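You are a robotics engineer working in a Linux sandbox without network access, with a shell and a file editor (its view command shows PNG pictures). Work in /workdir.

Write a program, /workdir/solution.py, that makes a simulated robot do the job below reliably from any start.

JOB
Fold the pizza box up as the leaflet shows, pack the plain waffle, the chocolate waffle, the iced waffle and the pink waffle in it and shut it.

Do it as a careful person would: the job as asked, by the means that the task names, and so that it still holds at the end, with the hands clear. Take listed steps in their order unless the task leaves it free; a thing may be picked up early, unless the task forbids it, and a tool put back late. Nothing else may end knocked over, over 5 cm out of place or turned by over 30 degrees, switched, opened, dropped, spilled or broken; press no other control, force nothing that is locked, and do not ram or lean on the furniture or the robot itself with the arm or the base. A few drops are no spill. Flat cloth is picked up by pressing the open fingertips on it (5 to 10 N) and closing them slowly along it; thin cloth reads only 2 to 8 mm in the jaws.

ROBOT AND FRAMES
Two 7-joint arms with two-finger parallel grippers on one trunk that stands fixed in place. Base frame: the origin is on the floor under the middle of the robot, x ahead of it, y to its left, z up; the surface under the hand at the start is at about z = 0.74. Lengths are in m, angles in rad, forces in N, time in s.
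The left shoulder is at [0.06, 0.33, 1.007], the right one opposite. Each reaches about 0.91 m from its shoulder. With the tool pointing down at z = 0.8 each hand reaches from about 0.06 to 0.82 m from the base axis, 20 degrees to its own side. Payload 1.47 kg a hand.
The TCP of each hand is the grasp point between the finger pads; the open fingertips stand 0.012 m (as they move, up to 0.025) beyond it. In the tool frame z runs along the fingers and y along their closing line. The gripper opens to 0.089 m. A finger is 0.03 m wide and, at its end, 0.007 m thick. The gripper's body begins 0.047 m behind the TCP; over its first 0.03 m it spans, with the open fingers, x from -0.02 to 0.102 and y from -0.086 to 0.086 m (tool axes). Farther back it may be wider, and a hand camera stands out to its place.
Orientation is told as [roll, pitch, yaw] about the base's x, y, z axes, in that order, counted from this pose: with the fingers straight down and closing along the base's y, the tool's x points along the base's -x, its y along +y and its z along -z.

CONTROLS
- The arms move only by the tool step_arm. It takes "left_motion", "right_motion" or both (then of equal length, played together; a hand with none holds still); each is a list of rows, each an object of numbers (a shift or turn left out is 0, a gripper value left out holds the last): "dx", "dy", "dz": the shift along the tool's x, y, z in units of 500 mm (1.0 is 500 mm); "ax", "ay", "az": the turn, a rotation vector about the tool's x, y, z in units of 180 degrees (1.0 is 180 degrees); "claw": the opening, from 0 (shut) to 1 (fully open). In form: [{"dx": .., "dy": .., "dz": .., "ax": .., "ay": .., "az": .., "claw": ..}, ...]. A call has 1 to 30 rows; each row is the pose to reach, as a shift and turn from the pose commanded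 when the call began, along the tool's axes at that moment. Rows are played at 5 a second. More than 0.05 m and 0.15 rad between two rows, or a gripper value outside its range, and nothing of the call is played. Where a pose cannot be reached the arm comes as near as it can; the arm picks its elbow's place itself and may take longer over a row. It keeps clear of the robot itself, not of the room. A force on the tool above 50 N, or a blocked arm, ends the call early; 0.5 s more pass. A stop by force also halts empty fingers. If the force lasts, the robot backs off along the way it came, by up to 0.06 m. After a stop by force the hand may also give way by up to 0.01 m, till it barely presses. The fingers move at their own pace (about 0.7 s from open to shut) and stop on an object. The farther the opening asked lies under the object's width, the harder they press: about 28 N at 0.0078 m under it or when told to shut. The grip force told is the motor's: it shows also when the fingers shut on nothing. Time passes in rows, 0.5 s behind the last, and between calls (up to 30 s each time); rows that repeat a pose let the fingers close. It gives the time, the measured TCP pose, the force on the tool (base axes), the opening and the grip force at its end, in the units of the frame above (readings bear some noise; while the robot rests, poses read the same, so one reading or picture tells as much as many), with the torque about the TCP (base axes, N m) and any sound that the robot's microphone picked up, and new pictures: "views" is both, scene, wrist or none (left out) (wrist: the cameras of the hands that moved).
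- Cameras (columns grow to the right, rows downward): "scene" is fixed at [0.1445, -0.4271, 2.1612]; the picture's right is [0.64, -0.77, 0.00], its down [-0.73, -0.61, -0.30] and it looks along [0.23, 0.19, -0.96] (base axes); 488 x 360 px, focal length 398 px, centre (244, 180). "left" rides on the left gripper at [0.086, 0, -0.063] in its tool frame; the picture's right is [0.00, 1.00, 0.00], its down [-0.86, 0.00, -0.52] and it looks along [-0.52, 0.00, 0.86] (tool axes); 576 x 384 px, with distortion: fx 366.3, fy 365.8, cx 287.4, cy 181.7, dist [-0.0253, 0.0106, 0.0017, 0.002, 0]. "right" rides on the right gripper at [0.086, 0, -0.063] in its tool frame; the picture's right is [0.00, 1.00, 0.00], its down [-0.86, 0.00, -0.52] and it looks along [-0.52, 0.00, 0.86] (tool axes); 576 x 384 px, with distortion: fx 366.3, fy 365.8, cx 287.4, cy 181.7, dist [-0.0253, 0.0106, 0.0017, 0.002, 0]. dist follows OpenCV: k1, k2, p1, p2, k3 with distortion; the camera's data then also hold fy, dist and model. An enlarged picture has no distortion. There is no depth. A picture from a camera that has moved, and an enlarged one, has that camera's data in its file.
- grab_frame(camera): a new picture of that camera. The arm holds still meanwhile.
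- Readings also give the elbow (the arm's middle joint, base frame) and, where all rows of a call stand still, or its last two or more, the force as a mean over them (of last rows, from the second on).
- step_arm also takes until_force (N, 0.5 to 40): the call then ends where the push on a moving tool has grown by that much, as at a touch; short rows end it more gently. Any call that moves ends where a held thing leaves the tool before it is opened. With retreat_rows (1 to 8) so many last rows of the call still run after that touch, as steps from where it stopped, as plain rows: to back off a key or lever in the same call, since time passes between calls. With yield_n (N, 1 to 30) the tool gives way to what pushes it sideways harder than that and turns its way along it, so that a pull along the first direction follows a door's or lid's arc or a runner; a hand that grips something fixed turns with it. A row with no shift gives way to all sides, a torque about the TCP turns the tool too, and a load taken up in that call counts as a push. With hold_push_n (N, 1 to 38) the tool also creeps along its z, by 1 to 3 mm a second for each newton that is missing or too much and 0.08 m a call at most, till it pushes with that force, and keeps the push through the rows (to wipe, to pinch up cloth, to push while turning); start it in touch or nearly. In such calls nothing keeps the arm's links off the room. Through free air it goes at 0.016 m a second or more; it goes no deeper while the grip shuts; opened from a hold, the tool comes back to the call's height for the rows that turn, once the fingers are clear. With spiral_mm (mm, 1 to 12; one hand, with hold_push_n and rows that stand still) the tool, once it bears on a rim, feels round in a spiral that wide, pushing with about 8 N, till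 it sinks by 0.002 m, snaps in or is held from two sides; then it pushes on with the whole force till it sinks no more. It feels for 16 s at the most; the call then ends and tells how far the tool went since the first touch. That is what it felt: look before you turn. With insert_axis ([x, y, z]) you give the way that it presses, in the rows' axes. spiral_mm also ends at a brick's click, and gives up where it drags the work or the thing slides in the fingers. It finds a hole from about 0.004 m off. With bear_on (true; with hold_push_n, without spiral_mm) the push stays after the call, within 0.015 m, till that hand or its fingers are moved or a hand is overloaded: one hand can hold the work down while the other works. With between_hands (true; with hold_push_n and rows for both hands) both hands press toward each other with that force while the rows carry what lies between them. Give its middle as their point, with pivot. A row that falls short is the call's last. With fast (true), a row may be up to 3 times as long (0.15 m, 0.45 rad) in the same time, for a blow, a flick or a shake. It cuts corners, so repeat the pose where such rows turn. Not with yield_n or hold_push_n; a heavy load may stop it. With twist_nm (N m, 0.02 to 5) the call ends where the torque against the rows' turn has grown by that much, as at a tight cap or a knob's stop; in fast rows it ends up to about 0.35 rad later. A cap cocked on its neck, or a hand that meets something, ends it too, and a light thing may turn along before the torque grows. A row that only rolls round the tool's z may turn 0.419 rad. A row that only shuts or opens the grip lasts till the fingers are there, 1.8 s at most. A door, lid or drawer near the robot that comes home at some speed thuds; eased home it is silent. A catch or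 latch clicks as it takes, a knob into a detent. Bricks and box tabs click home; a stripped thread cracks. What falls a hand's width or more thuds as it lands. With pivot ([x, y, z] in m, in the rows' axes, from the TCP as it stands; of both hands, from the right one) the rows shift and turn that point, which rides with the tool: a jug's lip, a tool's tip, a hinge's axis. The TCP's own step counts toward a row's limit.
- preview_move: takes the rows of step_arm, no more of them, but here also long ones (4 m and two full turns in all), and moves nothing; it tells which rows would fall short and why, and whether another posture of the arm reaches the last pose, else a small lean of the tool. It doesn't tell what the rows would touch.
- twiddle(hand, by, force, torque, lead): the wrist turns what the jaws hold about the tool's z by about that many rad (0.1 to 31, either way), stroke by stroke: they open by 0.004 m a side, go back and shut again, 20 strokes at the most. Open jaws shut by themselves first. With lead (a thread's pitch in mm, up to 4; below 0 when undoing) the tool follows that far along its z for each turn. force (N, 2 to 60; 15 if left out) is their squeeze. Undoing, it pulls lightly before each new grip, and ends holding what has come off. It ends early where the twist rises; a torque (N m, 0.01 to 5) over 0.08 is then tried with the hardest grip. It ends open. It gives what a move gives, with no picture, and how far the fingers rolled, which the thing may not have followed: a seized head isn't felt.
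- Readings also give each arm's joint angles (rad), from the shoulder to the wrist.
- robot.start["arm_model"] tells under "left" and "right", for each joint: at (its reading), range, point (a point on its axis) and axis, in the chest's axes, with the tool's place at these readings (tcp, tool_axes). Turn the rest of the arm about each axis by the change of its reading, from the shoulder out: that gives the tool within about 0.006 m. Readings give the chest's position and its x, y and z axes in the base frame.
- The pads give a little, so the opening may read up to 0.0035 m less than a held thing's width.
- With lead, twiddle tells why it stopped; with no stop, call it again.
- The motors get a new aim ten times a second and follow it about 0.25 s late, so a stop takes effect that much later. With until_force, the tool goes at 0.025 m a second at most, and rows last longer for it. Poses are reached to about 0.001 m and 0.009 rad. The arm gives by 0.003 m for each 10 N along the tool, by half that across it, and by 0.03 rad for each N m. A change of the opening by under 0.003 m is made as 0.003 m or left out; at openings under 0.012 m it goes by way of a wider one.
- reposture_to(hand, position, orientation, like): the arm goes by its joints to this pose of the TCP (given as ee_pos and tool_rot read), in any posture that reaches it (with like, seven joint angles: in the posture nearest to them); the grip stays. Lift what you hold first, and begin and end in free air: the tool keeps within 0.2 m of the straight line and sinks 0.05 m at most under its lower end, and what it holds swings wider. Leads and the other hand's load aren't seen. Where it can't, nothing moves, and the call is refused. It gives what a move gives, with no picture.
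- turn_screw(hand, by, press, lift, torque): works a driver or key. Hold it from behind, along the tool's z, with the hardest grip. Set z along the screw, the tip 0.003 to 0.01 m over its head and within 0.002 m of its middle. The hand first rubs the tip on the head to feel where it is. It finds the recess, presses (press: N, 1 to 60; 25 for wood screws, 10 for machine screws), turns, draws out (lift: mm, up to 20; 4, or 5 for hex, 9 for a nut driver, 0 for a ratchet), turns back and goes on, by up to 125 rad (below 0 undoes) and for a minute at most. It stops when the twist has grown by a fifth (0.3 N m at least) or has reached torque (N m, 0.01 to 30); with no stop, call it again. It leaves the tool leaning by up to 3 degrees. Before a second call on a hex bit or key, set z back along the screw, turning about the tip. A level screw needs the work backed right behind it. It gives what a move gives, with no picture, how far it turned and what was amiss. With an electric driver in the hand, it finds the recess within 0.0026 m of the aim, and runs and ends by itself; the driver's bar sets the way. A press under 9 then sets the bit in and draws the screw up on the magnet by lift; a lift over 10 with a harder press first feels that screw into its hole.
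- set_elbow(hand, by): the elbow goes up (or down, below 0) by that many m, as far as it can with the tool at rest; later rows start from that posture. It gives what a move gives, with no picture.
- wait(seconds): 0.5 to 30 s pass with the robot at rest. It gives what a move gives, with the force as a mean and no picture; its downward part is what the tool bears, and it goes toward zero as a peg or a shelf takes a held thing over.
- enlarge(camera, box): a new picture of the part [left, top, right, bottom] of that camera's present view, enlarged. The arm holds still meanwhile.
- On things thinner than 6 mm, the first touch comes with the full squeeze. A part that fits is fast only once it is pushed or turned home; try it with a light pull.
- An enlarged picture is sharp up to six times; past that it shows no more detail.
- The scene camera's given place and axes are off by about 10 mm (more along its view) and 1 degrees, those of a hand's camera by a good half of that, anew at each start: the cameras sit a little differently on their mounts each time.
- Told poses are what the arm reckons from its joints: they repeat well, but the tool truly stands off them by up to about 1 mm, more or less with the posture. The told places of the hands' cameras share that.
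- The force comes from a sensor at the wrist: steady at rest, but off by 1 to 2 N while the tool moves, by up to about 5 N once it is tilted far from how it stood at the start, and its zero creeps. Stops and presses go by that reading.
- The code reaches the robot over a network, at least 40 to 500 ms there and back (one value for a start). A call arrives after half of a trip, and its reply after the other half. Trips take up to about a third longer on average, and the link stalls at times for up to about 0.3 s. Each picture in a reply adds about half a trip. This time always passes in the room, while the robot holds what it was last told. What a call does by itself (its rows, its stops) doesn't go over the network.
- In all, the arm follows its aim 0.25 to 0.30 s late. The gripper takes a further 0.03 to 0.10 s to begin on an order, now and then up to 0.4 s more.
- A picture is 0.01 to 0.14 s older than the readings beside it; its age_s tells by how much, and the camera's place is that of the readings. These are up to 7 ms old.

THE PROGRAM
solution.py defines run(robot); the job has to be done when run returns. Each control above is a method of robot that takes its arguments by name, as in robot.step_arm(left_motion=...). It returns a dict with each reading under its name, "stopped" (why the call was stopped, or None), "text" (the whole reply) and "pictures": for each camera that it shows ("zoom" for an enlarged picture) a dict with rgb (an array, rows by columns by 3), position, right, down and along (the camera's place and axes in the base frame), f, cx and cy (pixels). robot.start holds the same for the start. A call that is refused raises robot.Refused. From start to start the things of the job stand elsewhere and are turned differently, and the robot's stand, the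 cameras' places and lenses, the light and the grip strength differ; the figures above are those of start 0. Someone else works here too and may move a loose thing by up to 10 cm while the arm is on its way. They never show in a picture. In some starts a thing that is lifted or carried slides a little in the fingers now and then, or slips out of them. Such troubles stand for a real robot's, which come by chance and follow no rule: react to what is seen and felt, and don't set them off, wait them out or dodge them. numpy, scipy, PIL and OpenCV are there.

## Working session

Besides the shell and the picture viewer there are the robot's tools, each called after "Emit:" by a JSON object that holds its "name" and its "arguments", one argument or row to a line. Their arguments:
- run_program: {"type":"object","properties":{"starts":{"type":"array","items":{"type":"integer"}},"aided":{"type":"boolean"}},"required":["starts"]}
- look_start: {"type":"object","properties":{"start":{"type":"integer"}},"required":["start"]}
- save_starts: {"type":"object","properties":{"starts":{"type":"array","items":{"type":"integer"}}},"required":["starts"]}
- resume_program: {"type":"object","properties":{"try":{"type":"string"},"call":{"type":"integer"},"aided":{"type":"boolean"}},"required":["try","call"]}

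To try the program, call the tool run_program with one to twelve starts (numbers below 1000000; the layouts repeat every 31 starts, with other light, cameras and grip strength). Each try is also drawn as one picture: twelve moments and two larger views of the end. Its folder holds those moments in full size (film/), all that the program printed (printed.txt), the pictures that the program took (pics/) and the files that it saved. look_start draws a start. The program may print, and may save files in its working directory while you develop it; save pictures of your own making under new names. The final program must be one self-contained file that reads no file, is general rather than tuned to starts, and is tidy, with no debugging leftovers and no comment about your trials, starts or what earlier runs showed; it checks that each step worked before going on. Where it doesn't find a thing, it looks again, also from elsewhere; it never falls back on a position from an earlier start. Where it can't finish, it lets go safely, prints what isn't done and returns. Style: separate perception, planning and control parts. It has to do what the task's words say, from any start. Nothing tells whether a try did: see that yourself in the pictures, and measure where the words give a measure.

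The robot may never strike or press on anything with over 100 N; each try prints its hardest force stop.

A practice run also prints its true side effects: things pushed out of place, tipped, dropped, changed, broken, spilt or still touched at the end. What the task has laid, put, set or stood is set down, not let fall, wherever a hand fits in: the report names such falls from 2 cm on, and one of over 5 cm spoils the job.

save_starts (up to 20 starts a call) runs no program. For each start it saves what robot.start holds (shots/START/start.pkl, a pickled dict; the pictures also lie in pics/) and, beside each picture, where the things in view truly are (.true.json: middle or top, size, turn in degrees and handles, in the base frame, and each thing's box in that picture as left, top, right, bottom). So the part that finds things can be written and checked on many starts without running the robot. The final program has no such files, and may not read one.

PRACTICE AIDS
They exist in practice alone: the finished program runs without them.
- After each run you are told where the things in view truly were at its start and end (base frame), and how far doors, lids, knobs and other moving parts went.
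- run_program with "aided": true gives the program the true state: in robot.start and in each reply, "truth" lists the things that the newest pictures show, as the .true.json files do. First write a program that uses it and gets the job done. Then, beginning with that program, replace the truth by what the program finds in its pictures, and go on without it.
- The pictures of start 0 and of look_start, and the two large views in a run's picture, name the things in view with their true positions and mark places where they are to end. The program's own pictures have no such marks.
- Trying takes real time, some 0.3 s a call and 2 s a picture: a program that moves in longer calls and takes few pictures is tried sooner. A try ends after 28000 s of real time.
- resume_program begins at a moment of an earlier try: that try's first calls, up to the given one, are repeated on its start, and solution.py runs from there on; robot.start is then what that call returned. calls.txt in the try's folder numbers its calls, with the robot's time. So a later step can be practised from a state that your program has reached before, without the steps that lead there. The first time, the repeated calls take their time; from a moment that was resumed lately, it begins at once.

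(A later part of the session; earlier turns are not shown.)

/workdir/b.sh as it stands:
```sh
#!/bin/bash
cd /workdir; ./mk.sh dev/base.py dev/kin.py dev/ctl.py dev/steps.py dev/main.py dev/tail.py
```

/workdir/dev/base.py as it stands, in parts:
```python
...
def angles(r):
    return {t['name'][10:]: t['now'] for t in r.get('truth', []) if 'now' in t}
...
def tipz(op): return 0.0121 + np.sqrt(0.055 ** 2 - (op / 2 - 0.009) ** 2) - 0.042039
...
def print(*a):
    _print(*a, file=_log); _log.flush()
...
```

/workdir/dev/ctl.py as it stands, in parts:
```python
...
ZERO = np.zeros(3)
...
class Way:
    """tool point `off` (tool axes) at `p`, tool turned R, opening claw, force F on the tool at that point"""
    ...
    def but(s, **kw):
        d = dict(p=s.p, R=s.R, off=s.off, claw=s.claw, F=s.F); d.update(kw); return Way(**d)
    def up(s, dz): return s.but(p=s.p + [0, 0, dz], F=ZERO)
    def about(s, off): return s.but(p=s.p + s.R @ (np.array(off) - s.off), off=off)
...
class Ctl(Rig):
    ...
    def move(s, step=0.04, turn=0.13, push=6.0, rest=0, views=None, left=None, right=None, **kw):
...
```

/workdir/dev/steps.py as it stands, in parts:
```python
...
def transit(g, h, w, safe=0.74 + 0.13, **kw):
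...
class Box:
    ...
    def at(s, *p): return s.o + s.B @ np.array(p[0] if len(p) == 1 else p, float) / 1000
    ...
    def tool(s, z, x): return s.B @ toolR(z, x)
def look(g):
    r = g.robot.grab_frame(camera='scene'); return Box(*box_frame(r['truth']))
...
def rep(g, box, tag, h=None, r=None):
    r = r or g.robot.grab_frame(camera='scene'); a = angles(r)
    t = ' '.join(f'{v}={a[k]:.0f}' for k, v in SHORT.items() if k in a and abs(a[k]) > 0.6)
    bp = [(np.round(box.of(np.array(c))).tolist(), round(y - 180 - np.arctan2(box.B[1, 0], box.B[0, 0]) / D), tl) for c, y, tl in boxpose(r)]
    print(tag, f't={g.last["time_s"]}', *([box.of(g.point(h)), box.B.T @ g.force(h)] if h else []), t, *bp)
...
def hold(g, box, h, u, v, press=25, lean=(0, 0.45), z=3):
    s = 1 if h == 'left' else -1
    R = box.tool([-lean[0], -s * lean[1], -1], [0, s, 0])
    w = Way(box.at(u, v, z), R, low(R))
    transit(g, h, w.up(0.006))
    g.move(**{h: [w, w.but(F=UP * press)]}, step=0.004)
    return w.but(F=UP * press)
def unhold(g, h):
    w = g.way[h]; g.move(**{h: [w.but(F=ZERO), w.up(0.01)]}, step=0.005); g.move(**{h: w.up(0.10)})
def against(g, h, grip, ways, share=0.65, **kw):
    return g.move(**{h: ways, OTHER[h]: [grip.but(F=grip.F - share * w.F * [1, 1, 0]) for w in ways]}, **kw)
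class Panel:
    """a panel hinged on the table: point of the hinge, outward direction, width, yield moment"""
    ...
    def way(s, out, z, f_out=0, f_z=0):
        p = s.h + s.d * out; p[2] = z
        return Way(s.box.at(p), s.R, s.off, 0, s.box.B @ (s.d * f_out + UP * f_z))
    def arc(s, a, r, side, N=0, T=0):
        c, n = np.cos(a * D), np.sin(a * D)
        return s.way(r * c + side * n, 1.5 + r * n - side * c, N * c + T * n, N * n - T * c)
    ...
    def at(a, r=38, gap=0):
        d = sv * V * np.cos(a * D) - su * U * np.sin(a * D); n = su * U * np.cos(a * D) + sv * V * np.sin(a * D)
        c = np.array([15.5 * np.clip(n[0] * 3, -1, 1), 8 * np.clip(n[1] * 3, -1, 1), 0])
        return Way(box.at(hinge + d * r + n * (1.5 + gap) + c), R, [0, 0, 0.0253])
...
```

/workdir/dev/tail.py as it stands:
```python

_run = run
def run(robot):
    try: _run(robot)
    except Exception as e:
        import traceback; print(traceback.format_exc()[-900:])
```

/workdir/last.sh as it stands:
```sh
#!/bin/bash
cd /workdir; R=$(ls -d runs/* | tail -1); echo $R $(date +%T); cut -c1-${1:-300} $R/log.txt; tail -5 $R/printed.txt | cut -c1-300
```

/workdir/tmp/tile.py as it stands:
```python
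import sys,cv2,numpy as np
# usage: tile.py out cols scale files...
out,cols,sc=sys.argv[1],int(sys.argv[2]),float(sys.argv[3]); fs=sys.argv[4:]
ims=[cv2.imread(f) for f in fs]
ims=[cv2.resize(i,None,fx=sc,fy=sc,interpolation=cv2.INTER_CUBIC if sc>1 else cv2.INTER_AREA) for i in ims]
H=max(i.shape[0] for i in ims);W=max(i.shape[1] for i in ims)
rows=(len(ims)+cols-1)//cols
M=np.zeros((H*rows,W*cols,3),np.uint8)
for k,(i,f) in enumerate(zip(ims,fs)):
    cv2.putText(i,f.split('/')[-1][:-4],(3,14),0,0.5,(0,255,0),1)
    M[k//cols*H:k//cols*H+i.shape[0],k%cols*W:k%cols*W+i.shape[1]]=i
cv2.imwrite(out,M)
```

View /workdir/runs/023_start21/film.png

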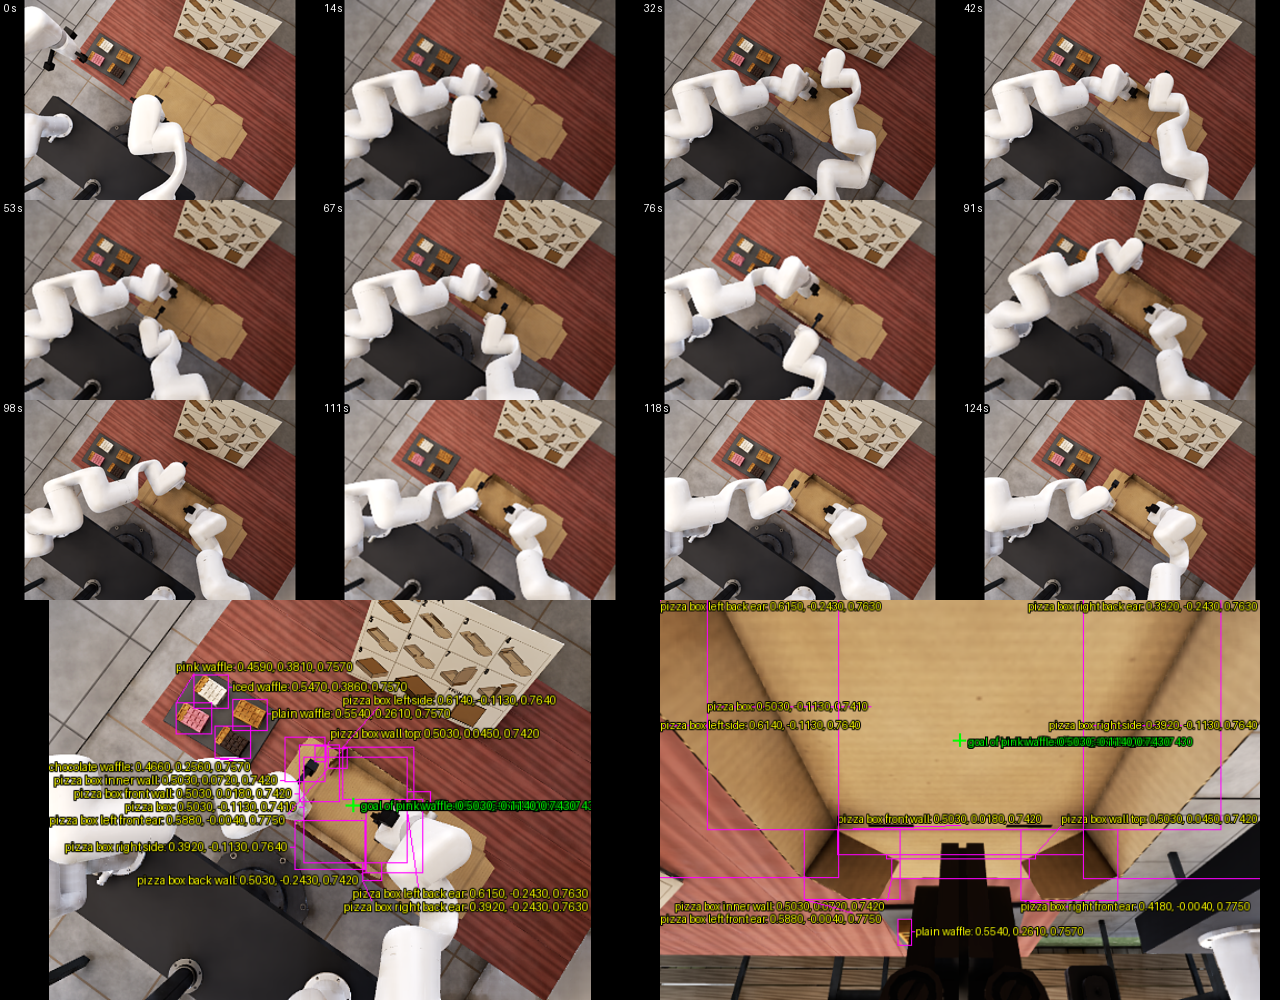

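```bash
cd /workdir; cat >> dev/steps.py <<'EOF'
def e2(a): return np.array([np.cos(a * D), np.sin(a * D)])
def inner_wall(t1, beta, r):
    """(v, z) of the inner wall's outer face, r from its crease"""
    t2 = min(beta * 0.6, 90)
    return np.array([106.6, 1.5]) + 48.1 * e2(t1) + 6.7 * e2(t1 + t2) + r * e2(t1 + beta) + 1.5 * e2(t1 + beta - 90)
def front_lift(g, box):
    grip = hold(g, box, 'right', 0, -20, 35)
    P = Panel(box, (0, 158), V, 48, 0.33, V); h = 'left'; N = 18
    transit(g, h, P.way(P.L + 6, 4))
    against(g, h, grip, [P.way(P.L + 6, 0), P.way(P.L + 6, 0, 0, 3), P.way(P.L, 0, 2, 3), P.way(P.L, 0, N / 2, 3), P.way(P.L, 0.3, N, 2)], step=0.004, push=3, rest=1); rep(g, box, 'pre', h)
    for part in ((4, 10, 18), (27, 36), (48, 60)):
        against(g, h, grip, [P.arc(a, P.L, 1.2, N, 6.9 * min(a / 36, 1)) for a in part], step=0.003, push=3, rest=1); rep(g, box, 'lift', h)
    against(g, h, grip, [P.way(P.L + 6, 42)], step=0.005); rep(g, box, 'off', h)
    return grip
def front_roll(g, box, grip):
    h = 'left'
    def W(vz, lean, op, edge, F=(0, 0)):
        R = box.tool([0, -np.sin(lean * D), -np.cos(lean * D)], U); s = -np.sign(R[:, 1] @ box.B[:, 1])
        return Way(box.at(0, *vz), R, [0, s * (op / 2 + edge) / 1000, tipz(op / 1000) + 0.0003], op / 88.8, box.B @ [0, F[0], F[1]])
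    transit(g, h, W((215, 7), 25, 0, 7), safe=0)
    ways = []
    for t1, beta, lean in ((0, 22, 25), (8, 38, 25), (18, 46, 25), (30, 50, 25)):
        p = inner_wall(t1, beta, 45) - 12 * e2(max(t1 + beta, 90 - lean + 7)); p[1] = max(p[1], 7)
        ways.append(W(p, lean, 0, 7, (3 * (t1 > 0), -2 * (t1 > 0))))
    for w in ways: against(g, h, grip, [w], step=0.005, rest=1); rep(g, box, 'A', h)
    for t1, beta, lean, op in ((45, 50, 18, 0), (60, 48, 10, 16), (75, 45, 5, 32), (90, 45, 0, 48), (90, 70, 0, 48)):
        against(g, h, grip, [W(inner_wall(t1, beta, 33), lean, op, 7, 4 * e2(t1 + beta - 90))], step=0.005, rest=1); rep(g, box, 'B', h)
    for beta, back in ((90, 120), (110, 116), (130, 111), (150, 109), (165, 108.5), (175, 108.3)):
        p = inner_wall(90, beta, 33)
        against(g, h, grip, [W(p, 0, back - p[0], 0, (0, 6 * max(0, np.cos((beta - 90) * D))))], step=0.003, rest=1); rep(g, box, f'C {g.last["left_opening"]} {g.last["left_grasp_force"]}', h)
    against(g, h, grip, [W((99.5, 16), 0, 7.5, 0)], step=0.003, rest=3); rep(g, box, f'D {g.last["left_opening"]} {g.last["left_grasp_force"]}', h)
    w = g.way[h].about(ZERO)
    g.move(left=w.but(claw=0.45), rest=2); rep(g, box, 'open', h)
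    g.move(left=w.but(claw=0.45).up(0.1))
EOF
cat > dev/main.py <<'EOF'

def run(robot):
    g = Ctl(robot); box = look(g)
    grip = front_lift(g, box)
    front_roll(g, box, grip)
    unhold(g, 'right')
    g.move(left=g.way['left'], right=g.way['right'], views='both')
EOF
./b.sh
```

```text
(no output)
```

Emit:
{"name": "resume_program", "arguments": {
  "try": "023_start21",
  "call": 48,
  "aided": true
}}

```text
start 21: the program ran to its end; ended at 196 s after 50 calls; force stops 0; side effects: picnic is still touched; picnic inner is still touched; picture: runs/024_start21/film.png
truly, at the start (base frame, m): pizza box middle [0.503, -0.113, 0.741], turned 180.0 degrees; plain waffle middle [0.554, 0.261, 0.757], turned 6.0 degrees; pizza box inside top [0.503, -0.115, 0.743], turned 180.0 degrees; chocolate waffle middle [0.466, 0.256, 0.757], turned 1.0 degrees; iced waffle middle [0.547, 0.386, 0.757], turned -1.0 degrees; pink waffle middle [0.459, 0.381, 0.757], turned 5.0 degrees; pizza box right front ear middle [0.378, 0.02, 0.741], turned to -0.0 degrees (shut 90.0, open 0.0); waffle board middle [0.506, 0.321, 0.744], turned 3.0 degrees; pizza box right side middle [0.378, -0.113, 0.741], turned to 0.0 degrees (shut 90.0, open 0.0); pizza box front wall middle [0.503, 0.018, 0.741], turned to -0.0 degrees (shut 90.0, open 0.0); pizza box wall top middle [0.503, 0.045, 0.741], turned to 0.0 degrees (shut 90.0, open 0.0); pizza box inner wall middle [0.503, 0.072, 0.741], turned to 0.0 degrees (shut 90.0, open 0.0); pizza box right back ear middle [0.378, -0.243, 0.741], turned to 0.0 degrees (shut 90.0, open 0.0); pizza box back wall middle [0.503, -0.244, 0.741], turned to -0.0 degrees (shut 90.0, open 0.0); pizza box left front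 ear middle [0.629, 0.02, 0.741], turned to -0.0 degrees (shut 90.0, open 0.0); pizza box left side middle [0.629, -0.113, 0.741], turned to 0.0 degrees (shut 90.0, open 0.0)
truly, at the end (base frame, m): pizza box middle [0.503, -0.115, 0.741], turned 180.0 degrees; plain waffle middle [0.554, 0.261, 0.757], turned 6.0 degrees; pizza box inside top [0.503, -0.117, 0.743], turned 180.0 degrees; chocolate waffle middle [0.466, 0.256, 0.757], turned 1.0 degrees; iced waffle middle [0.547, 0.386, 0.757], turned -1.0 degrees; pink waffle middle [0.459, 0.381, 0.757], turned 5.0 degrees; pizza box inner wall middle [0.503, 0.012, 0.814], turned to 34.7 degrees (shut 90.0, open 0.0); pizza box wall top middle [0.503, 0.014, 0.788], turned to 1.9 degrees (shut 90.0, open 0.0); pizza box front wall middle [0.503, 0.002, 0.763], turned to 63.1 degrees (shut 90.0, open 0.0); pizza box left side middle [0.613, -0.115, 0.764], turned to 67.4 degrees (shut 90.0, open 0.0); pizza box right side middle [0.392, -0.115, 0.764], turned to 67.4 degrees (shut 90.0, open 0.0); pizza box right front ear middle [0.418, -0.006, 0.775], turned to 78.6 degrees (shut 90.0, open 0.0); pizza box left front ear middle [0.587, -0.006, 0.775], turned to 78.5 degrees (shut 90.0, open 0.0); pizza box back wall middle [0.502, -0.246, 0.741], turned to 0.0 degrees (shut 90.0, open 0.0); pizza box left back ear middle [0.614, -0.246, 0.763], turned to -1.1 degrees (shut 90.0, open 0.0); pizza box right back ear middle [0.391, -0.245, 0.763], turned to -0.9 degrees (shut 90.0, open 0.0)
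truly, parts that move: pizza box right front ear turns from 90 (shut) to 0 (open) degrees: -0 at the start, -5.2 to 148.1 on the way, 78.6 at the end; pizza box right side turns from 90 (shut) to 0 (open) degrees: 0 at the start, 0 to 137.2 on the way, 67.4 at the end; pizza box front wall turns from 90 (shut) to 0 (open) degrees: -0 at the start, -0 to 88.9 on the way, 63.1 at the end; pizza box wall top turns from 90 (shut) to 0 (open) degrees: 0 at the start, -0.2 to 14.8 on the way, 1.9 at the end; pizza box inner wall turns from 90 (shut) to 0 (open) degrees: 0 at the start, 0 to 61.6 on the way, 34.7 at the end; pizza box right back ear turns from 90 (shut) to 0 (open) degrees: 0 at the start, -5.2 to 0 on the way, -0.9 at the end; pizza box back wall turns from 90 (shut) to 0 (open) degrees: -0 at the start, -0 to -0 on the way, 0 at the end; pizza box left front ear turns from 90 (shut) to 0 (open) degrees: -0 at the start, -2.3 to 147 on the way, 78.5 at the end
```

```bash
cd /workdir; ./last.sh
```

```text
runs/024_start21 20:51:10
pre t=134.6 [ -0.3 207.1  -0.2] [-1.3 19.5  2.5] LS=67 RS=66 LF=78 RF=79 LB=-1 RB=-1 ([0.0, 0.0, 1.0], 0, 0)
lift t=137.4 [ -0.3 204.6  14.8] [-0.2 19.8  3. ] LS=67 RS=66 LF=78 RF=79 LB=-1 RB=-1 WT=9 IW=9 ([0.0, 0.0, 1.0], 0, 0)
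lift t=139.9 [ -0.1 196.6  30.5] [-2.4 19.7  9.8] LS=67 RS=66 LF=78 RF=79 LB=-1 RB=-1 WT=15 IW=25 ([0.0, 0.0, 1.0], 0, 0)
lift t=142.9 [ -0.5 177.4  44.1] [ 0.2  8.4 12.4] LS=67 RS=66 LF=78 RF=79 LB=-1 RB=-1 WT=8 IW=62 ([0.0, 0.0, 1.0], 0, 0)
off t=145.4 [  0.4 211.9  42.2] [-0.1 -0.1 -0.1] LS=67 RS=66 LF=78 RF=79 LB=-1 RB=-1 IW=29 ([0.0, 0.0, 1.0], 0, 0)
A t=152.0 [  0.2 200.2   7.8] [-0.1  2.5  0.2] LS=67 RS=66 LF=78 RF=79 LB=-1 RB=-1 WT=1 IW=31 ([0.0, 0.0, 1.0], 0, 0)
A t=154.5 [  0.5 186.4  33.7] [ 0.3  1.4 -1.1] LS=67 RS=66 LF=78 RF=79 LB=-1 RB=-1 FW=10 WT=5 IW=40 ([0.0, 0.0, 1.0], 0, 0)
A t=156.9 [ -0.2 172.2  51.5] [-1.3  2.3 -1.4] LS=67 RS=66 LF=78 RF=79 LB=-1 RB=-1 FW=20 WT=8 IW=47 ([0.0, 0.0, 1.0], 0, 0)
A t=159.3 [  0.2 156.4  66.1] [ 0.5  1.8 -0.8] LS=67 RS=66 LF=78 RF=79 LB=-1 RB=-1 FW=32 WT=8 IW=48 ([0.0, 0.0, 1.0], 0, 0)
B t=161.7 [ -0.7 139.   76.1] [0.1 2.5 0.7] LS=67 RS=66 LF=78 RF=79 LB=-1 RB=-1 FW=45 WT=8 IW=50 ([0.0, 0.0, 1.0], 0, 0)
B t=163.9 [ -1.3 120.1  81.8] [-0.6  2.2  0.3] LS=67 RS=66 LF=78 RF=79 LB=-1 RB=-1 FW=54 WT=9 IW=49 ([0.0, 0.0, 1.0], 0, 0)
B t=165.9 [ -1.3 100.8  83.5] [-1.  2.  0.] LS=67 RS=66 LF=79 RF=79 LB=-1 RB=-1 FW=67 WT=8 IW=49 ([0.0, 0.0, 1.0], 0, 0)
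B t=168.1 [-1.3 79.6 80. ] [0.4 1.3 2.7] LS=67 RS=66 LF=85 RF=85 LB=-1 RB=-1 FW=80 WT=8 IW=50 ([0.0, 0.0, 1.0], 0, 0)
B t=170.2 [-1.  69.4 68.7] [0.2 0.3 4.9] LS=67 RS=67 LF=85 RF=85 LB=-1 RB=-1 FW=78 WT=10 IW=59 ([0.0, 0.0, 1.0], 0, 0)
C 0.0574 7.2 t=173.6 [-1.4 70.  54. ] [-1.1  3.   7.7] LS=67 RS=67 LF=85 RF=85 LB=-1 RB=-1 FW=80 WT=5 IW=44 ([0.0, 0.0, 1.0], 0, 0)
C 0.054 5.8 t=176.3 [-1.  70.1 43.4] [-0.3  2.   9.2] LS=67 RS=67 LF=88 RF=88 LB=-1 RB=-1 FW=86 WT=2 IW=35 ([0.0, 0.0, 1.0], 0, 0)
C 0.0547 15.3 t=178.4 [-0.3 71.6 41.4] [-6.4  3.  21.7] LS=67 RS=67 LF=91 RF=91 LB=-1 RB=-1 FW=89 IW=36 ([0.0, 0.0, 1.0], 0, 0)
C 0.0627 15.1 t=181.2 [-0.  80.1 31.4] [-5.1  3.3 19.1] LS=67 RS=67 LF=85 RF=85 LB=-1 RB=-1 FW=80 WT=5 IW=51 ([0.0, 0.0, 1.0], 0, 0)
C 0.0638 15.4 t=182.9 [-0.1 87.4 28.8] [-6.5  3.9 18.4] LS=67 RS=67 LF=83 RF=83 LB=-1 RB=-1 FW=75 WT=8 IW=56 ([0.0, 0.0, 1.0], 0, 0)
C 0.0642 15.6 t=184.7 [ 0.  93.8 26.9] [-6.4  4.7 17.4] LS=67 RS=67 LF=81 RF=81 LB=-1 RB=-1 FW=71 WT=9 IW=60 ([0.0, 0.0, 1.0], 0, 0)
D 0.0642 15.4 t=186.6 [ 0.  97.8 26.7] [-6.4  4.9 18.2] LS=67 RS=67 LF=80 RF=80 LB=-1 RB=-1 FW=70 WT=9 IW=61 ([0.0, 0.0, 1.0], 0, 0)
open t=194.2 [ -0.2 100.3  60.6] [-1.9  2.8  8.2] LS=67 RS=67 LF=83 RF=83 LB=-1 RB=-1 FW=75 WT=7 IW=48 ([0.0, 0.0, 1.0], 0, 0)
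  note: ['stopped in row 3 (left hand): the held thing left the tool; the commanded pose is now the measured one']
Traceback (most recent call last):
  File "solution.py", line 366, in run
    try: _run(robot)
         ~~~~^^^^^^^
  File "solution.py", line 360, in run
    front_roll(g, box, grip)
    ~~~~~~~~~~^^^^^^^^^^^^^^
  File "solution.py", line 355, in front_roll
    g.move(left=w.but(claw=0.45).up(0.1))
    ~~~~~~^^^^^^^^^^^^^^^^^^^^^^^^^^^^^^^
  File "solution.py", line 211, in move
    if (r['stopped'] and not kw) or 'out of reach' in r['text']: raise Stop()
                                                                 ^^^^^^^^^^^^
<run_path>.Stop
```

```bash
cd /workdir; head -30 runs/024_start21/calls.txt | tail -22 | tr '\n' ';' ; grep -n "145\.\|146\." runs/024_start21/calls.txt; python3 - <<'EOF'
import pickle
s=open('dev/steps.py').read()
i=s.index("    for t1, beta, lean, op in ((45, 50, 18, 0)"); j=s.index("    w = g.way[h].about(ZERO)\n    g.move(left=w.but(claw=0.45)")
s=s[:i]+'''    J = lambda: f'{g.last["left_opening"]} {g.last["left_grasp_force"]}'
    for t1, beta, lean, op, r in ((45, 55, 18, 0, 28), (60, 55, 10, 0, 24), (75, 55, 5, 24, 22), (90, 55, 0, 44, 22), (90, 75, 0, 44, 22)):
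        against(g, h, grip, [W(inner_wall(t1, beta, r), lean, op, 7, 5 * e2(t1 + beta - 90))], step=0.005, rest=2); rep(g, box, f'B {op} {J()}', h)
    for beta, back, r in ((90, 122, 22), (105, 120, 24), (120, 114, 27), (135, 110, 30), (150, 109, 33), (165, 108.5, 33), (175, 108.3, 33)):
        p = inner_wall(90, beta, r)
        against(g, h, grip, [W(p, 0, back - p[0], 0, (0, 8 * max(0, np.cos((beta - 90) * D))))], step=0.003, rest=2); rep(g, box, f'C {back - p[0]:.0f} {J()}', h)
    against(g, h, grip, [W((99.5, 16), 0, 7.5, 0)], step=0.003, rest=3); rep(g, box, f'D {J()}', h)
'''+s[j:]
s=s.replace("t2 = min(beta * 0.6, 90)","t2 = np.interp(beta, [0, 60, 110, 180], [0, 10, 20, 90])")
s=s.replace("""    return grip
def front_roll""","""    unhold(g, 'right'); print('CALL', g.n)
def front_roll""")
s=s.replace("def front_roll(g, box, grip):\n    h = 'left'\n","def front_roll(g, box):\n    h = 'left'; grip = hold(g, box, 'right', 0, -20, 25)\n")
open('dev/steps.py','w').write(s)
EOF
cat > dev/main.py <<'EOF'

def run(robot):
    g = Ctl(robot); box = look(g)
    front_lift(g, box)
    front_roll(g, box)
    unhold(g, 'right')
    g.move(left=g.way['left'], right=g.way['right'], views='both')
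EOF
./b.sh
```

```text
9 33.4 s step_arm;10 36.0 s step_arm;11 42.1 s step_arm;12 42.3 s grab_frame;13 45.6 s step_arm;14 45.9 s grab_frame;15 49.6 s step_arm;16 52.8 s step_arm;17 57.0 s step_arm;18 57.3 s grab_frame;19 59.0 s step_arm;20 60.9 s step_arm;21 67.0 s step_arm;22 67.3 s grab_frame;23 70.5 s step_arm;24 70.8 s grab_frame;25 72.3 s step_arm;26 74.7 s step_arm;27 76.2 s step_arm;28 80.6 s step_arm;29 85.4 s step_arm;30 87.6 s step_arm;61:61 145.4 s step_arm
62:62 145.7 s grab_frame
```

Emit:
{"name": "resume_program", "arguments": {
  "try": "023_start21",
  "call": 48,
  "aided": true
}}

```text
start 21: the program ran to its end; ended at 186 s after 42 calls; force stops 0; side effects: picnic is still touched; picnic inner is still touched; picture: runs/025_start21/film.png
truly, at the start (base frame, m): pizza box middle [0.503, -0.113, 0.741], turned 180.0 degrees; plain waffle middle [0.554, 0.261, 0.757], turned 6.0 degrees; pizza box inside top [0.503, -0.115, 0.743], turned 180.0 degrees; chocolate waffle middle [0.466, 0.256, 0.757], turned 1.0 degrees; iced waffle middle [0.547, 0.386, 0.757], turned -1.0 degrees; pink waffle middle [0.459, 0.381, 0.757], turned 5.0 degrees; pizza box right front ear middle [0.378, 0.02, 0.741], turned to -0.0 degrees (shut 90.0, open 0.0); waffle board middle [0.506, 0.321, 0.744], turned 3.0 degrees; pizza box right side middle [0.378, -0.113, 0.741], turned to 0.0 degrees (shut 90.0, open 0.0); pizza box front wall middle [0.503, 0.018, 0.741], turned to -0.0 degrees (shut 90.0, open 0.0); pizza box wall top middle [0.503, 0.045, 0.741], turned to 0.0 degrees (shut 90.0, open 0.0); pizza box inner wall middle [0.503, 0.072, 0.741], turned to 0.0 degrees (shut 90.0, open 0.0); pizza box right back ear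 middle [0.378, -0.243, 0.741], turned to 0.0 degrees (shut 90.0, open 0.0); pizza box back wall middle [0.503, -0.244, 0.741], turned to -0.0 degrees (shut 90.0, open 0.0); pizza box left front ear middle [0.629, 0.02, 0.741], turned to -0.0 degrees (shut 90.0, open 0.0); pizza box left side middle [0.629, -0.113, 0.741], turned to 0.0 degrees (shut 90.0, open 0.0)
truly, at the end (base frame, m): pizza box middle [0.503, -0.113, 0.741], turned 180.0 degrees; plain waffle middle [0.554, 0.261, 0.757], turned 6.0 degrees; pizza box inside top [0.503, -0.115, 0.743], turned 180.0 degrees; chocolate waffle middle [0.466, 0.256, 0.757], turned 1.0 degrees; iced waffle middle [0.547, 0.386, 0.757], turned -1.0 degrees; pink waffle middle [0.459, 0.381, 0.757], turned 5.0 degrees; pizza box inner wall middle [0.503, -0.03, 0.808], turned to 52.4 degrees (shut 90.0, open 0.0); pizza box wall top middle [0.503, -0.009, 0.793], turned to 6.8 degrees (shut 90.0, open 0.0); pizza box front wall middle [0.503, -0.008, 0.766], turned to 91.8 degrees (shut 90.0, open 0.0); pizza box right front ear middle [0.42, -0.016, 0.774], turned to 101.2 degrees (shut 90.0, open 0.0); pizza box left front ear middle [0.586, -0.016, 0.774], turned to 101.1 degrees (shut 90.0, open 0.0); pizza box right side middle [0.393, -0.113, 0.764], turned to 69.2 degrees (shut 90.0, open 0.0); pizza box left side middle [0.613, -0.113, 0.764], turned to 69.3 degrees (shut 90.0, open 0.0); pizza box back wall middle [0.503, -0.244, 0.741], turned to 0.0 degrees (shut 90.0, open 0.0); pizza box right back ear middle [0.393, -0.244, 0.764], turned to -0.9 degrees (shut 90.0, open 0.0); pizza box left back ear middle [0.613, -0.244, 0.764], turned to -1.2 degrees (shut 90.0, open 0.0)
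truly, parts that move: pizza box right front ear turns from 90 (shut) to 0 (open) degrees: -0 at the start, -0 to 101.2 on the way, 101.2 at the end; pizza box right side turns from 90 (shut) to 0 (open) degrees: 0 at the start, 0 to 69.2 on the way, 69.2 at the end; pizza box front wall turns from 90 (shut) to 0 (open) degrees: -0 at the start, -0 to 91.8 on the way, 91.8 at the end; pizza box wall top turns from 90 (shut) to 0 (open) degrees: 0 at the start, 0 to 14.8 on the way, 6.8 at the end; pizza box inner wall turns from 90 (shut) to 0 (open) degrees: 0 at the start, 0 to 66.2 on the way, 52.4 at the end; pizza box right back ear turns from 90 (shut) to 0 (open) degrees: 0 at the start, -0.9 to 0 on the way, -0.9 at the end; pizza box back wall turns from 90 (shut) to 0 (open) degrees: -0 at the start, -0 to -0 on the way, 0 at the end; pizza box left front ear turns from 90 (shut) to 0 (open) degrees: -0 at the start, -0 to 101.1 on the way, 101.1 at the end
```

```bash
cd /workdir; ./last.sh | sed 's/LB=-1 RB=-1//'
```

```text
runs/025_start21 20:55:26
pre t=134.8 [ -0.3 207.1  -0.3] [-3.1 20.6  4.1] LS=67 RS=66 LF=78 RF=79  ([0.0, 0.0, 1.0], 0, 0)
lift t=137.5 [ -0.3 204.7  14.3] [-1.  20.5  2.4] LS=67 RS=66 LF=78 RF=79  WT=9 IW=8 ([0.0, 0.0, 1.0], 0, 0)
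lift t=140.1 [ -0.4 196.3  30.7] [-3.  19.   9.7] LS=67 RS=66 LF=78 RF=79  WT=15 IW=25 ([0.0, 0.0, 1.0], 0, 0)
lift t=143.1 [ -0.5 177.5  44.1] [-0.3  8.8 12.6] LS=67 RS=66 LF=78 RF=79  WT=8 IW=61 ([0.0, 0.0, 1.0], 0, 0)
off t=145.6 [  0.4 211.7  42.6] [-0.1 -0.2  0. ] LS=67 RS=66 LF=78 RF=79  IW=29 ([0.0, 0.0, 1.0], 0, 0)
CALL 10
A t=160.0 [  0.1 199.8   7. ] [0.  1.9 0.1] LS=67 RS=66 LF=78 RF=79  WT=1 IW=31 ([0.0, 0.0, 1.0], 0, 0)
A t=162.5 [  0.2 186.3  31.1] [ 0.   1.3 -1. ] LS=67 RS=66 LF=78 RF=79  FW=10 WT=5 IW=40 ([0.0, 0.0, 1.0], 0, 0)
A t=164.9 [  0.2 173.   49. ] [-1.1  1.6 -1.2] LS=67 RS=66 LF=78 RF=79  FW=19 WT=8 IW=46 ([0.0, 0.0, 1.0], 0, 0)
A t=167.2 [ -0.1 157.8  63.7] [-0.6  2.  -0.8] LS=67 RS=66 LF=78 RF=79  FW=32 WT=8 IW=48 ([0.0, 0.0, 1.0], 0, 0)
B 0 0.0 22.7 t=169.8 [ -0.2 138.4  70.2] [0.7 3.  0.4] LS=67 RS=66 LF=78 RF=79  FW=42 WT=10 IW=56 ([0.0, 0.0, 1.0], 0, 0)
B 0 0.0 23.3 t=172.4 [ -0.3 121.5  72.8] [0.4 2.5 2.5] LS=67 RS=66 LF=78 RF=79  FW=52 WT=11 IW=60 ([0.0, 0.0, 1.0], 0, 0)
B 24 0.0239 0.0 t=174.4 [ -0.9 103.8  73.2] [0.8 2.4 3. ] LS=67 RS=66 LF=78 RF=78  FW=63 WT=12 IW=62 ([0.0, 0.0, 1.0], 0, 0)
B 44 0.0445 0.1 t=176.5 [-1.  85.6 70. ] [0.3 1.2 3.4] LS=67 RS=67 LF=84 RF=84  FW=75 WT=11 IW=62 ([0.0, 0.0, 1.0], 0, 0)
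B 44 0.0452 1.4 t=178.5 [-1.1 80.8 65.4] [-0.4  0.   7.8] LS=67 RS=67 LF=86 RF=87  FW=76 WT=11 IW=64 ([0.0, 0.0, 1.0], 0, 0)
C 39 0.0422 1.2 t=181.1 [-1.3 83.  56.3] [-1.3  1.9  8.4] LS=67 RS=67 LF=83 RF=83  FW=73 WT=11 IW=66 ([0.0, 0.0, 1.0], 0, 0)
C 39 0.0426 3.5 t=183.2 [-1.2 79.9 56.3] [-5.7  3.8 17.6] LS=67 RS=67 LF=88 RF=89  FW=77 WT=11 IW=66 ([0.0, 0.0, 1.0], 0, 0)
  note: ['stopped in row 4 (left hand): the held thing left the tool; the commanded pose is now the measured one']
t)
         ~~~~^^^^^^^
  File "solution.py", line 361, in run
    front_roll(g, box)
    ~~~~~~~~~~^^^^^^^^
  File "solution.py", line 352, in front_roll
    against(g, h, grip, [W(p, 0, back - p[0], 0, (0, 8 * max(0, np.cos((beta - 90) * D))))], step=0.003, rest=2); rep(g, box, f'C {back - p[0]:.0f} {J()}', h)
    ~~~~~~~^^^^^^^^^^^^^^^^^^^^^^^^^^^^^^^^^^^^^^^^^^^^^^^^^^^^^^^^^^^^^^^^^^^^^^^^^^^^^^^^^^^^^^^^^^^^^^^^^^^^^
  File "solution.py", line 267, in against
    return g.move(**{h: ways, OTHER[h]: [grip.but(F=grip.F - share * w.F * [1, 1, 0]) for w in ways]}, **kw)
           ~~~~~~^^^^^^^^^^^^^^^^^^^^^^^^^^^^^^^^^^^^^^^^^^^^^^^^^^^^^^^^^^^^^^^^^^^^^^^^^^^^^^^^^^^^^^^^^^^
  File "solution.py", line 211, in move
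    if (r['stopped'] and not kw) or 'out of reach' in r['text']: raise Stop()
                                                                 ^^^^^^^^^^^^
<run_path>.Stop
```

```bash
cd /workdir; python3 - <<'EOF'
import pickle,numpy as np
np.set_printoptions(precision=1,suppress=True)
R=pickle.load(open('runs/025_start21/rec.pkl','rb'))
for r in R[-8:]:
    x=r['left']; print((x['pose'][0]-[.503,-.113,.74])*1000,(x['cmd'][0]-[.503,-.113,.74])*1000,x['pose'][1][:,1],x['F'],np.array(x['T'])*100)
EOF
ls runs/025_start21/film runs/025_start21/pics | tail -30 | tr '\n' ' '
```

```text
[ -0.1 152.9  91.3] [ -1. 152.  90.] [-0.  -0.9  0.3] [0.7 3.  0.4] [-4. -8.  4.]
[ -0.3 132.9  95.7] [ -1.3 132.4  94. ] [-0.  -1.   0.2] [0.4 2.5 2.5] [ -6. -11.   3.]
[ -0.8 125.1  96.6] [ -1.5 125.6  94.2] [-0.  -1.   0.1] [0.8 2.4 3. ] [-12. -10.   3.]
[ -1.  114.7  93.7] [ -1.5 116.   91.3] [-0. -1.  0.] [0.3 1.2 3.4] [-7. -4.  0.]
[ -1.  110.1  88.9] [ -1.5 113.2  83.6] [-0. -1.  0.] [-0.4  0.   7.8] [-22.  -5.   1.]
[ -1.2 102.5  80.8] [ -2.1 104.   75.7] [ 0. -1. -0.] [-1.3  1.9  8.4] [ 2. -3.  1.]
[-1.2 99.3 80.8] [ -2.  102.1  69.5] [ 0. -1. -0.] [-5.7  3.8 17.6] [24.  1.  7.]
[-0.3 96.5 68.2] [-0.3 96.5 68.2] [-0. -1. -0.] [-0.3  1.1  3.7] [ 3. -1. -1.]
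075_scene.json 075_scene.png 077_scene.json 077_scene.png 079_scene.json 079_scene.png 081_scene.json 081_scene.png 089_scene.json 089_scene.png 091_scene.json 091_scene.png 093_scene.json 093_scene.png 095_scene.json 095_scene.png 097_scene.json 097_scene.png 099_scene.json 099_scene.png 101_scene.json 101_scene.png 103_scene.json 103_scene.png 105_scene.json 105_scene.png 107_scene.json 107_scene.png 109_scene.json 109_scene.png 
```

View /workdir/runs/025_start21/film.png

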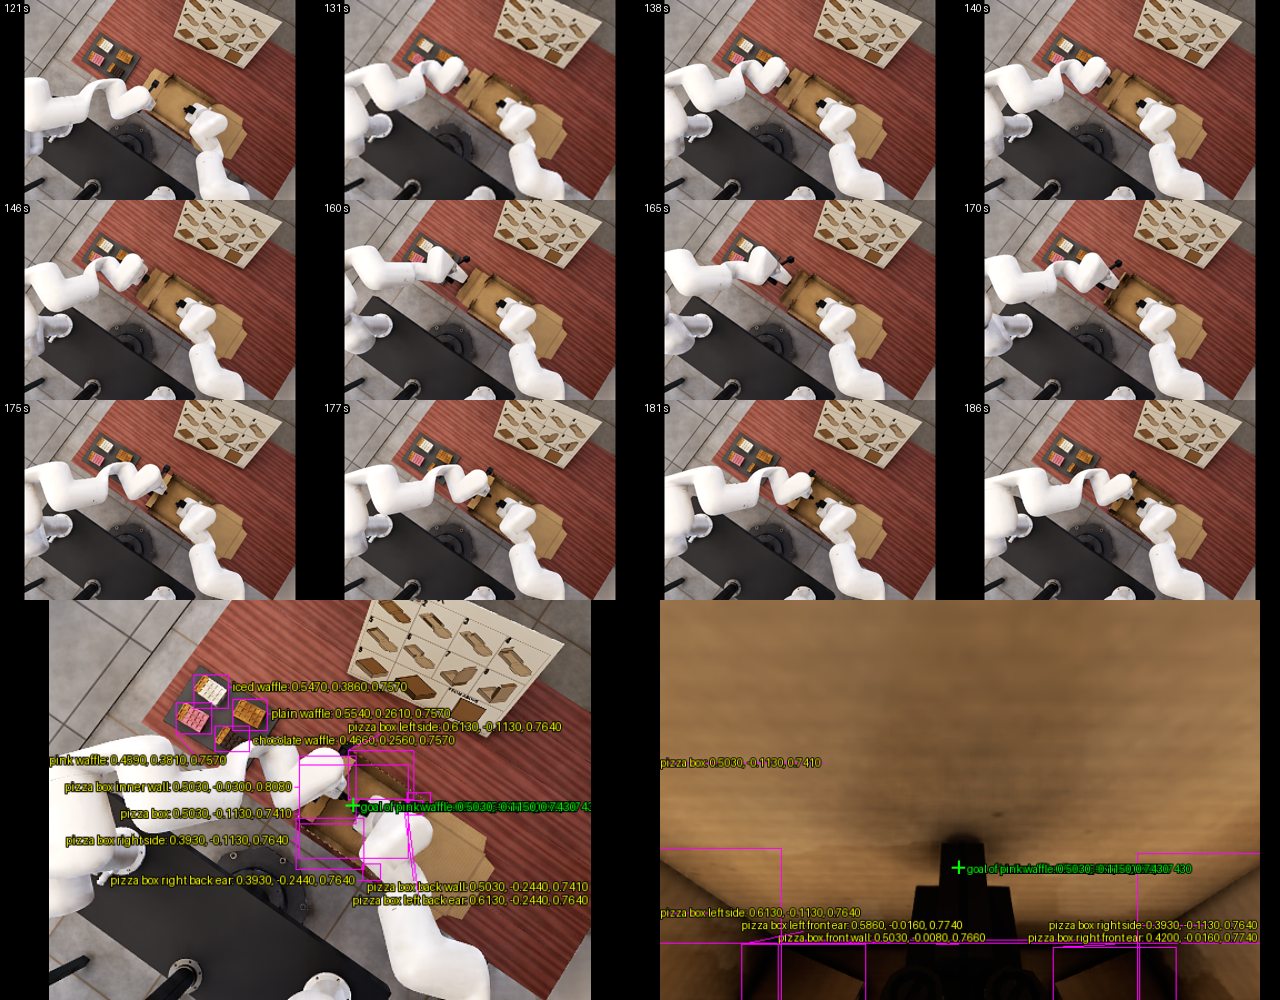

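```bash
cd /workdir; grep -n "17[0-9]\.\|18[0-9]\." runs/025_start21/calls.txt | cut -d: -f2 | tr '\n' ';'; cat > dev/main.py <<'EOF'

def run(robot):
    for c in ('left', 'right'): r = robot.grab_frame(camera=c); print(angles(r), [(t['name'], t['centre']) for t in r['truth'] if 'wall' in t['name']])
    print(robot.start['text'])
EOF
./b.sh
```

```text
77 170.1 s grab_frame;78 172.4 s step_arm;79 172.7 s grab_frame;80 174.4 s step_arm;81 174.6 s grab_frame;82 176.5 s step_arm;83 176.8 s grab_frame;84 178.5 s step_arm;85 178.7 s grab_frame;86 181.1 s step_arm;87 181.3 s grab_frame;88 183.2 s step_arm;89 183.5 s grab_frame;90 185.6 s step_arm;
```

Emit:
{"name": "resume_program", "arguments": {
  "try": "025_start21",
  "call": 85,
  "aided": true
}}

```text
start 21: the program ran to its end; ended at 180 s after 2 calls; force stops 0; side effects: picnic is still touched; picnic inner is still touched; picture: runs/026_start21/film.png
truly, at the start (base frame, m): pizza box middle [0.503, -0.113, 0.741], turned 180.0 degrees; plain waffle middle [0.554, 0.261, 0.757], turned 6.0 degrees; pizza box inside top [0.503, -0.115, 0.743], turned 180.0 degrees; chocolate waffle middle [0.466, 0.256, 0.757], turned 1.0 degrees; iced waffle middle [0.547, 0.386, 0.757], turned -1.0 degrees; pink waffle middle [0.459, 0.381, 0.757], turned 5.0 degrees; pizza box right front ear middle [0.378, 0.02, 0.741], turned to -0.0 degrees (shut 90.0, open 0.0); waffle board middle [0.506, 0.321, 0.744], turned 3.0 degrees; pizza box right side middle [0.378, -0.113, 0.741], turned to 0.0 degrees (shut 90.0, open 0.0); pizza box front wall middle [0.503, 0.018, 0.741], turned to -0.0 degrees (shut 90.0, open 0.0); pizza box wall top middle [0.503, 0.045, 0.741], turned to 0.0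 degrees (shut 90.0, open 0.0); pizza box inner wall middle [0.503, 0.072, 0.741], turned to 0.0 degrees (shut 90.0, open 0.0); pizza box right back ear middle [0.378, -0.243, 0.741], turned to 0.0 degrees (shut 90.0, open 0.0); pizza box back wall middle [0.503, -0.244, 0.741], turned to -0.0 degrees (shut 90.0, open 0.0); pizza box left front ear middle [0.629, 0.02, 0.741], turned to -0.0 degrees (shut 90.0, open 0.0); pizza box left side middle [0.629, -0.113, 0.741], turned to 0.0 degrees (shut 90.0, open 0.0)
truly, at the end (base frame, m): pizza box middle [0.503, -0.113, 0.741], turned 180.0 degrees; plain waffle middle [0.554, 0.261, 0.757], turned 6.0 degrees; pizza box inside top [0.503, -0.115, 0.743], turned 180.0 degrees; chocolate waffle middle [0.466, 0.256, 0.757], turned 1.0 degrees; iced waffle middle [0.547, 0.386, 0.757], turned -1.0 degrees; pink waffle middle [0.459, 0.381, 0.757], turned 5.0 degrees; pizza box inner wall middle [0.503, -0.014, 0.806], turned to 64.1 degrees (shut 90.0, open 0.0); pizza box wall top middle [0.503, 0.006, 0.791], turned to 11.0 degrees (shut 90.0, open 0.0); pizza box front wall middle [0.503, 0.0, 0.765], turned to 75.2 degrees (shut 90.0, open 0.0); pizza box right front ear middle [0.419, -0.007, 0.775], turned to 85.1 degrees (shut 90.0, open 0.0); pizza box left front ear middle [0.587, -0.007, 0.775], turned to 84.9 degrees (shut 90.0, open 0.0); pizza box left side middle [0.614, -0.113, 0.764], turned to 67.1 degrees (shut 90.0, open 0.0); pizza box right side middle [0.392, -0.113, 0.764], turned to 66.9 degrees (shut 90.0, open 0.0); pizza box back wall middle [0.503, -0.244, 0.741], turned to 0.0 degrees (shut 90.0, open 0.0); pizza box left back ear middle [0.614, -0.243, 0.763], turned to -1.2 degrees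 (shut 90.0, open 0.0); pizza box right back ear middle [0.392, -0.243, 0.763], turned to -0.9 degrees (shut 90.0, open 0.0)
truly, parts that move: pizza box right front ear turns from 90 (shut) to 0 (open) degrees: -0 at the start, -0 to 86.9 on the way, 85.1 at the end; pizza box right side turns from 90 (shut) to 0 (open) degrees: 0 at the start, 0 to 66.9 on the way, 66.9 at the end; pizza box front wall turns from 90 (shut) to 0 (open) degrees: -0 at the start, -0 to 76.6 on the way, 75.2 at the end; pizza box wall top turns from 90 (shut) to 0 (open) degrees: 0 at the start, 0 to 14.8 on the way, 11 at the end; pizza box inner wall turns from 90 (shut) to 0 (open) degrees: 0 at the start, 0 to 64.1 on the way, 64.1 at the end; pizza box right back ear turns from 90 (shut) to 0 (open) degrees: 0 at the start, -0.9 to 0 on the way, -0.9 at the end; pizza box back wall turns from 90 (shut) to 0 (open) degrees: -0 at the start, -0 to -0 on the way, 0 at the end; pizza box left front ear turns from 90 (shut) to 0 (open) degrees: -0 at the start, -0 to 86.7 on the way, 84.9 at the end
```

```bash
cd /workdir; ./last.sh 400; R=$(ls -d runs/* | tail -1); python3 tmp/tile.py tmp/a.png 2 1.2 $(ls $R/pics/*left.png | tail -1) $(ls $R/pics/*right.png | tail -1)
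```

```text
runs/026_start21 21:06:47
{'inner wall': 63.7, 'wall top': 11.0, 'front wall': 75.9, 'right front ear': 86.0, 'left front ear': 85.8, 'left side': 67.0, 'right side': 66.8, 'back wall': 0.0, 'left back ear': -1.2, 'right back ear': -0.9} [('pizza box inner wall', [0.503, -0.015, 0.806]), ('pizza box wall top', [0.503, 0.006, 0.792]), ('pizza box front wall', [0.503, 0.0, 0.765]), ('pizza box back wall', [0.503, -0.244, 0.7
{'inner wall': 64.0, 'wall top': 11.0, 'front wall': 75.5, 'right front ear': 85.4, 'left front ear': 85.2, 'left side': 67.1, 'right side': 66.9, 'back wall': 0.0, 'left back ear': -1.2, 'right back ear': -0.9} [('pizza box inner wall', [0.503, -0.014, 0.806]), ('pizza box wall top', [0.503, 0.006, 0.792]), ('pizza box front wall', [0.503, 0.0, 0.765]), ('pizza box back wall', [0.503, -0.244, 0.7
taken
```

View /workdir/tmp/a.png

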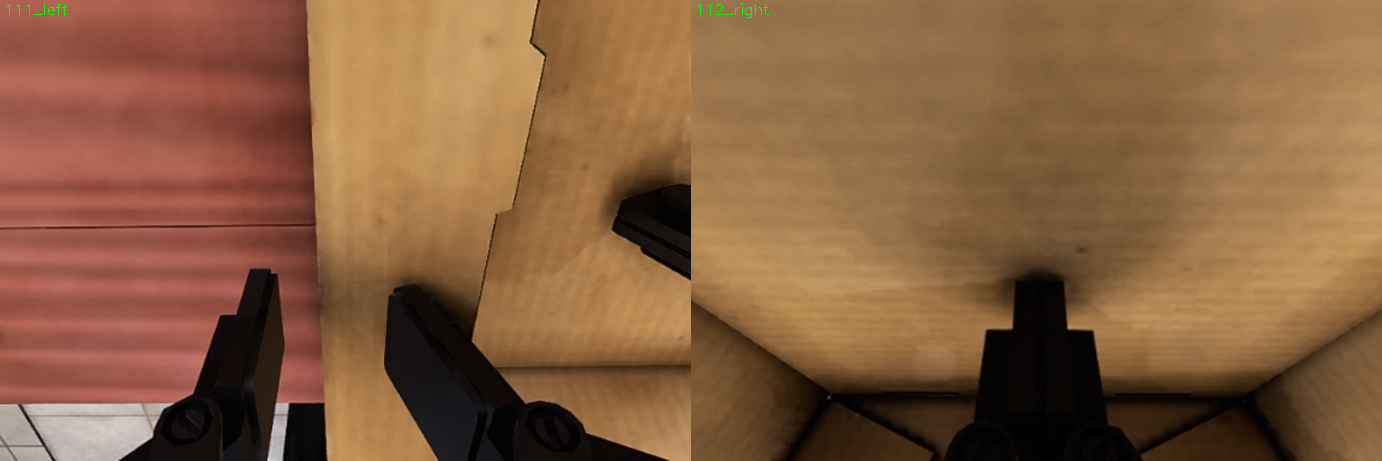

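```bash
cd /workdir; grep -n " 14[5-9]\.\| 15[0-2]\." runs/025_start21/calls.txt | cut -d: -f2 | tr '\n' ';'; python3 - <<'EOF'
s=open('dev/steps.py').read()
i=s.index("def front_roll")
s=s[:i]+'''def jaw(box, u, vz, lean, op, edge=0, F=(0, 0), cam=U, tilt=0):
    """the -v finger's pad edge (edge=0) or back edge at (u, v, z)"""
    R = box.tool([-np.tan(tilt * D), -np.tan(lean * D), -1], cam); s = -np.sign(R[:, 1] @ box.B[:, 1])
    return Way(box.at(u, *vz), R, [0, s * (op / 2 + edge) / 1000, tipz(op / 1000) + 0.0003], op / 88.8, box.B @ [0, F[0], F[1]])
def front_roll(g, box):
    h = 'left'; grip = hold(g, box, 'right', 0, -20, 25)
    W = lambda vz, lean, edge, F=(0, 0), tilt=0: jaw(box, -55, vz, lean, 0, edge, F, -U, tilt)
    transit(g, h, W((215, 7), 25, 6), safe=0)
    ways = []
    for t1, beta, lean in ((0, 22, 25), (8, 38, 25), (18, 46, 25), (30, 50, 25)):
        p = inner_wall(t1, beta, 45) - 12 * e2(max(t1 + beta, 90 - lean + 7)); p[1] = max(p[1], 7)
        ways.append(W(p, lean, 6, (2 * (t1 > 0), -1.5 * (t1 > 0))))
    against(g, h, grip, ways, step=0.005, rest=1); rep(g, box, 'A', h)
    for t1, beta, lean in ((45, 60, 18), (60, 65, 10), (75, 70, 5), (88, 75, 0), (90, 90, 0)):
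        against(g, h, grip, [W(inner_wall(t1, beta, 33), lean, 6, 4 * e2(t1 + beta - 90))], step=0.005, rest=2); rep(g, box, 'B', h)
    for beta in (100, 112, 125):
        against(g, h, grip, [W(inner_wall(90, beta, 22), 0, -6, (0, 8))], step=0.003, rest=2); rep(g, box, 'C', h)
    unhold(g, 'right'); rep(g, box, 'free', h)
    g.move(left=g.way['left'], right=g.way['right'], views='both')
'''
open('dev/steps.py','w').write(s)
EOF
cat > dev/main.py <<'EOF'

def run(robot):
    g = Ctl(robot); box = look(g)
    front_roll(g, box)
EOF
./b.sh
```

```text
61 145.6 s step_arm;62 145.8 s grab_frame;63 148.3 s step_arm;64 149.7 s step_arm;65 151.6 s step_arm;
```

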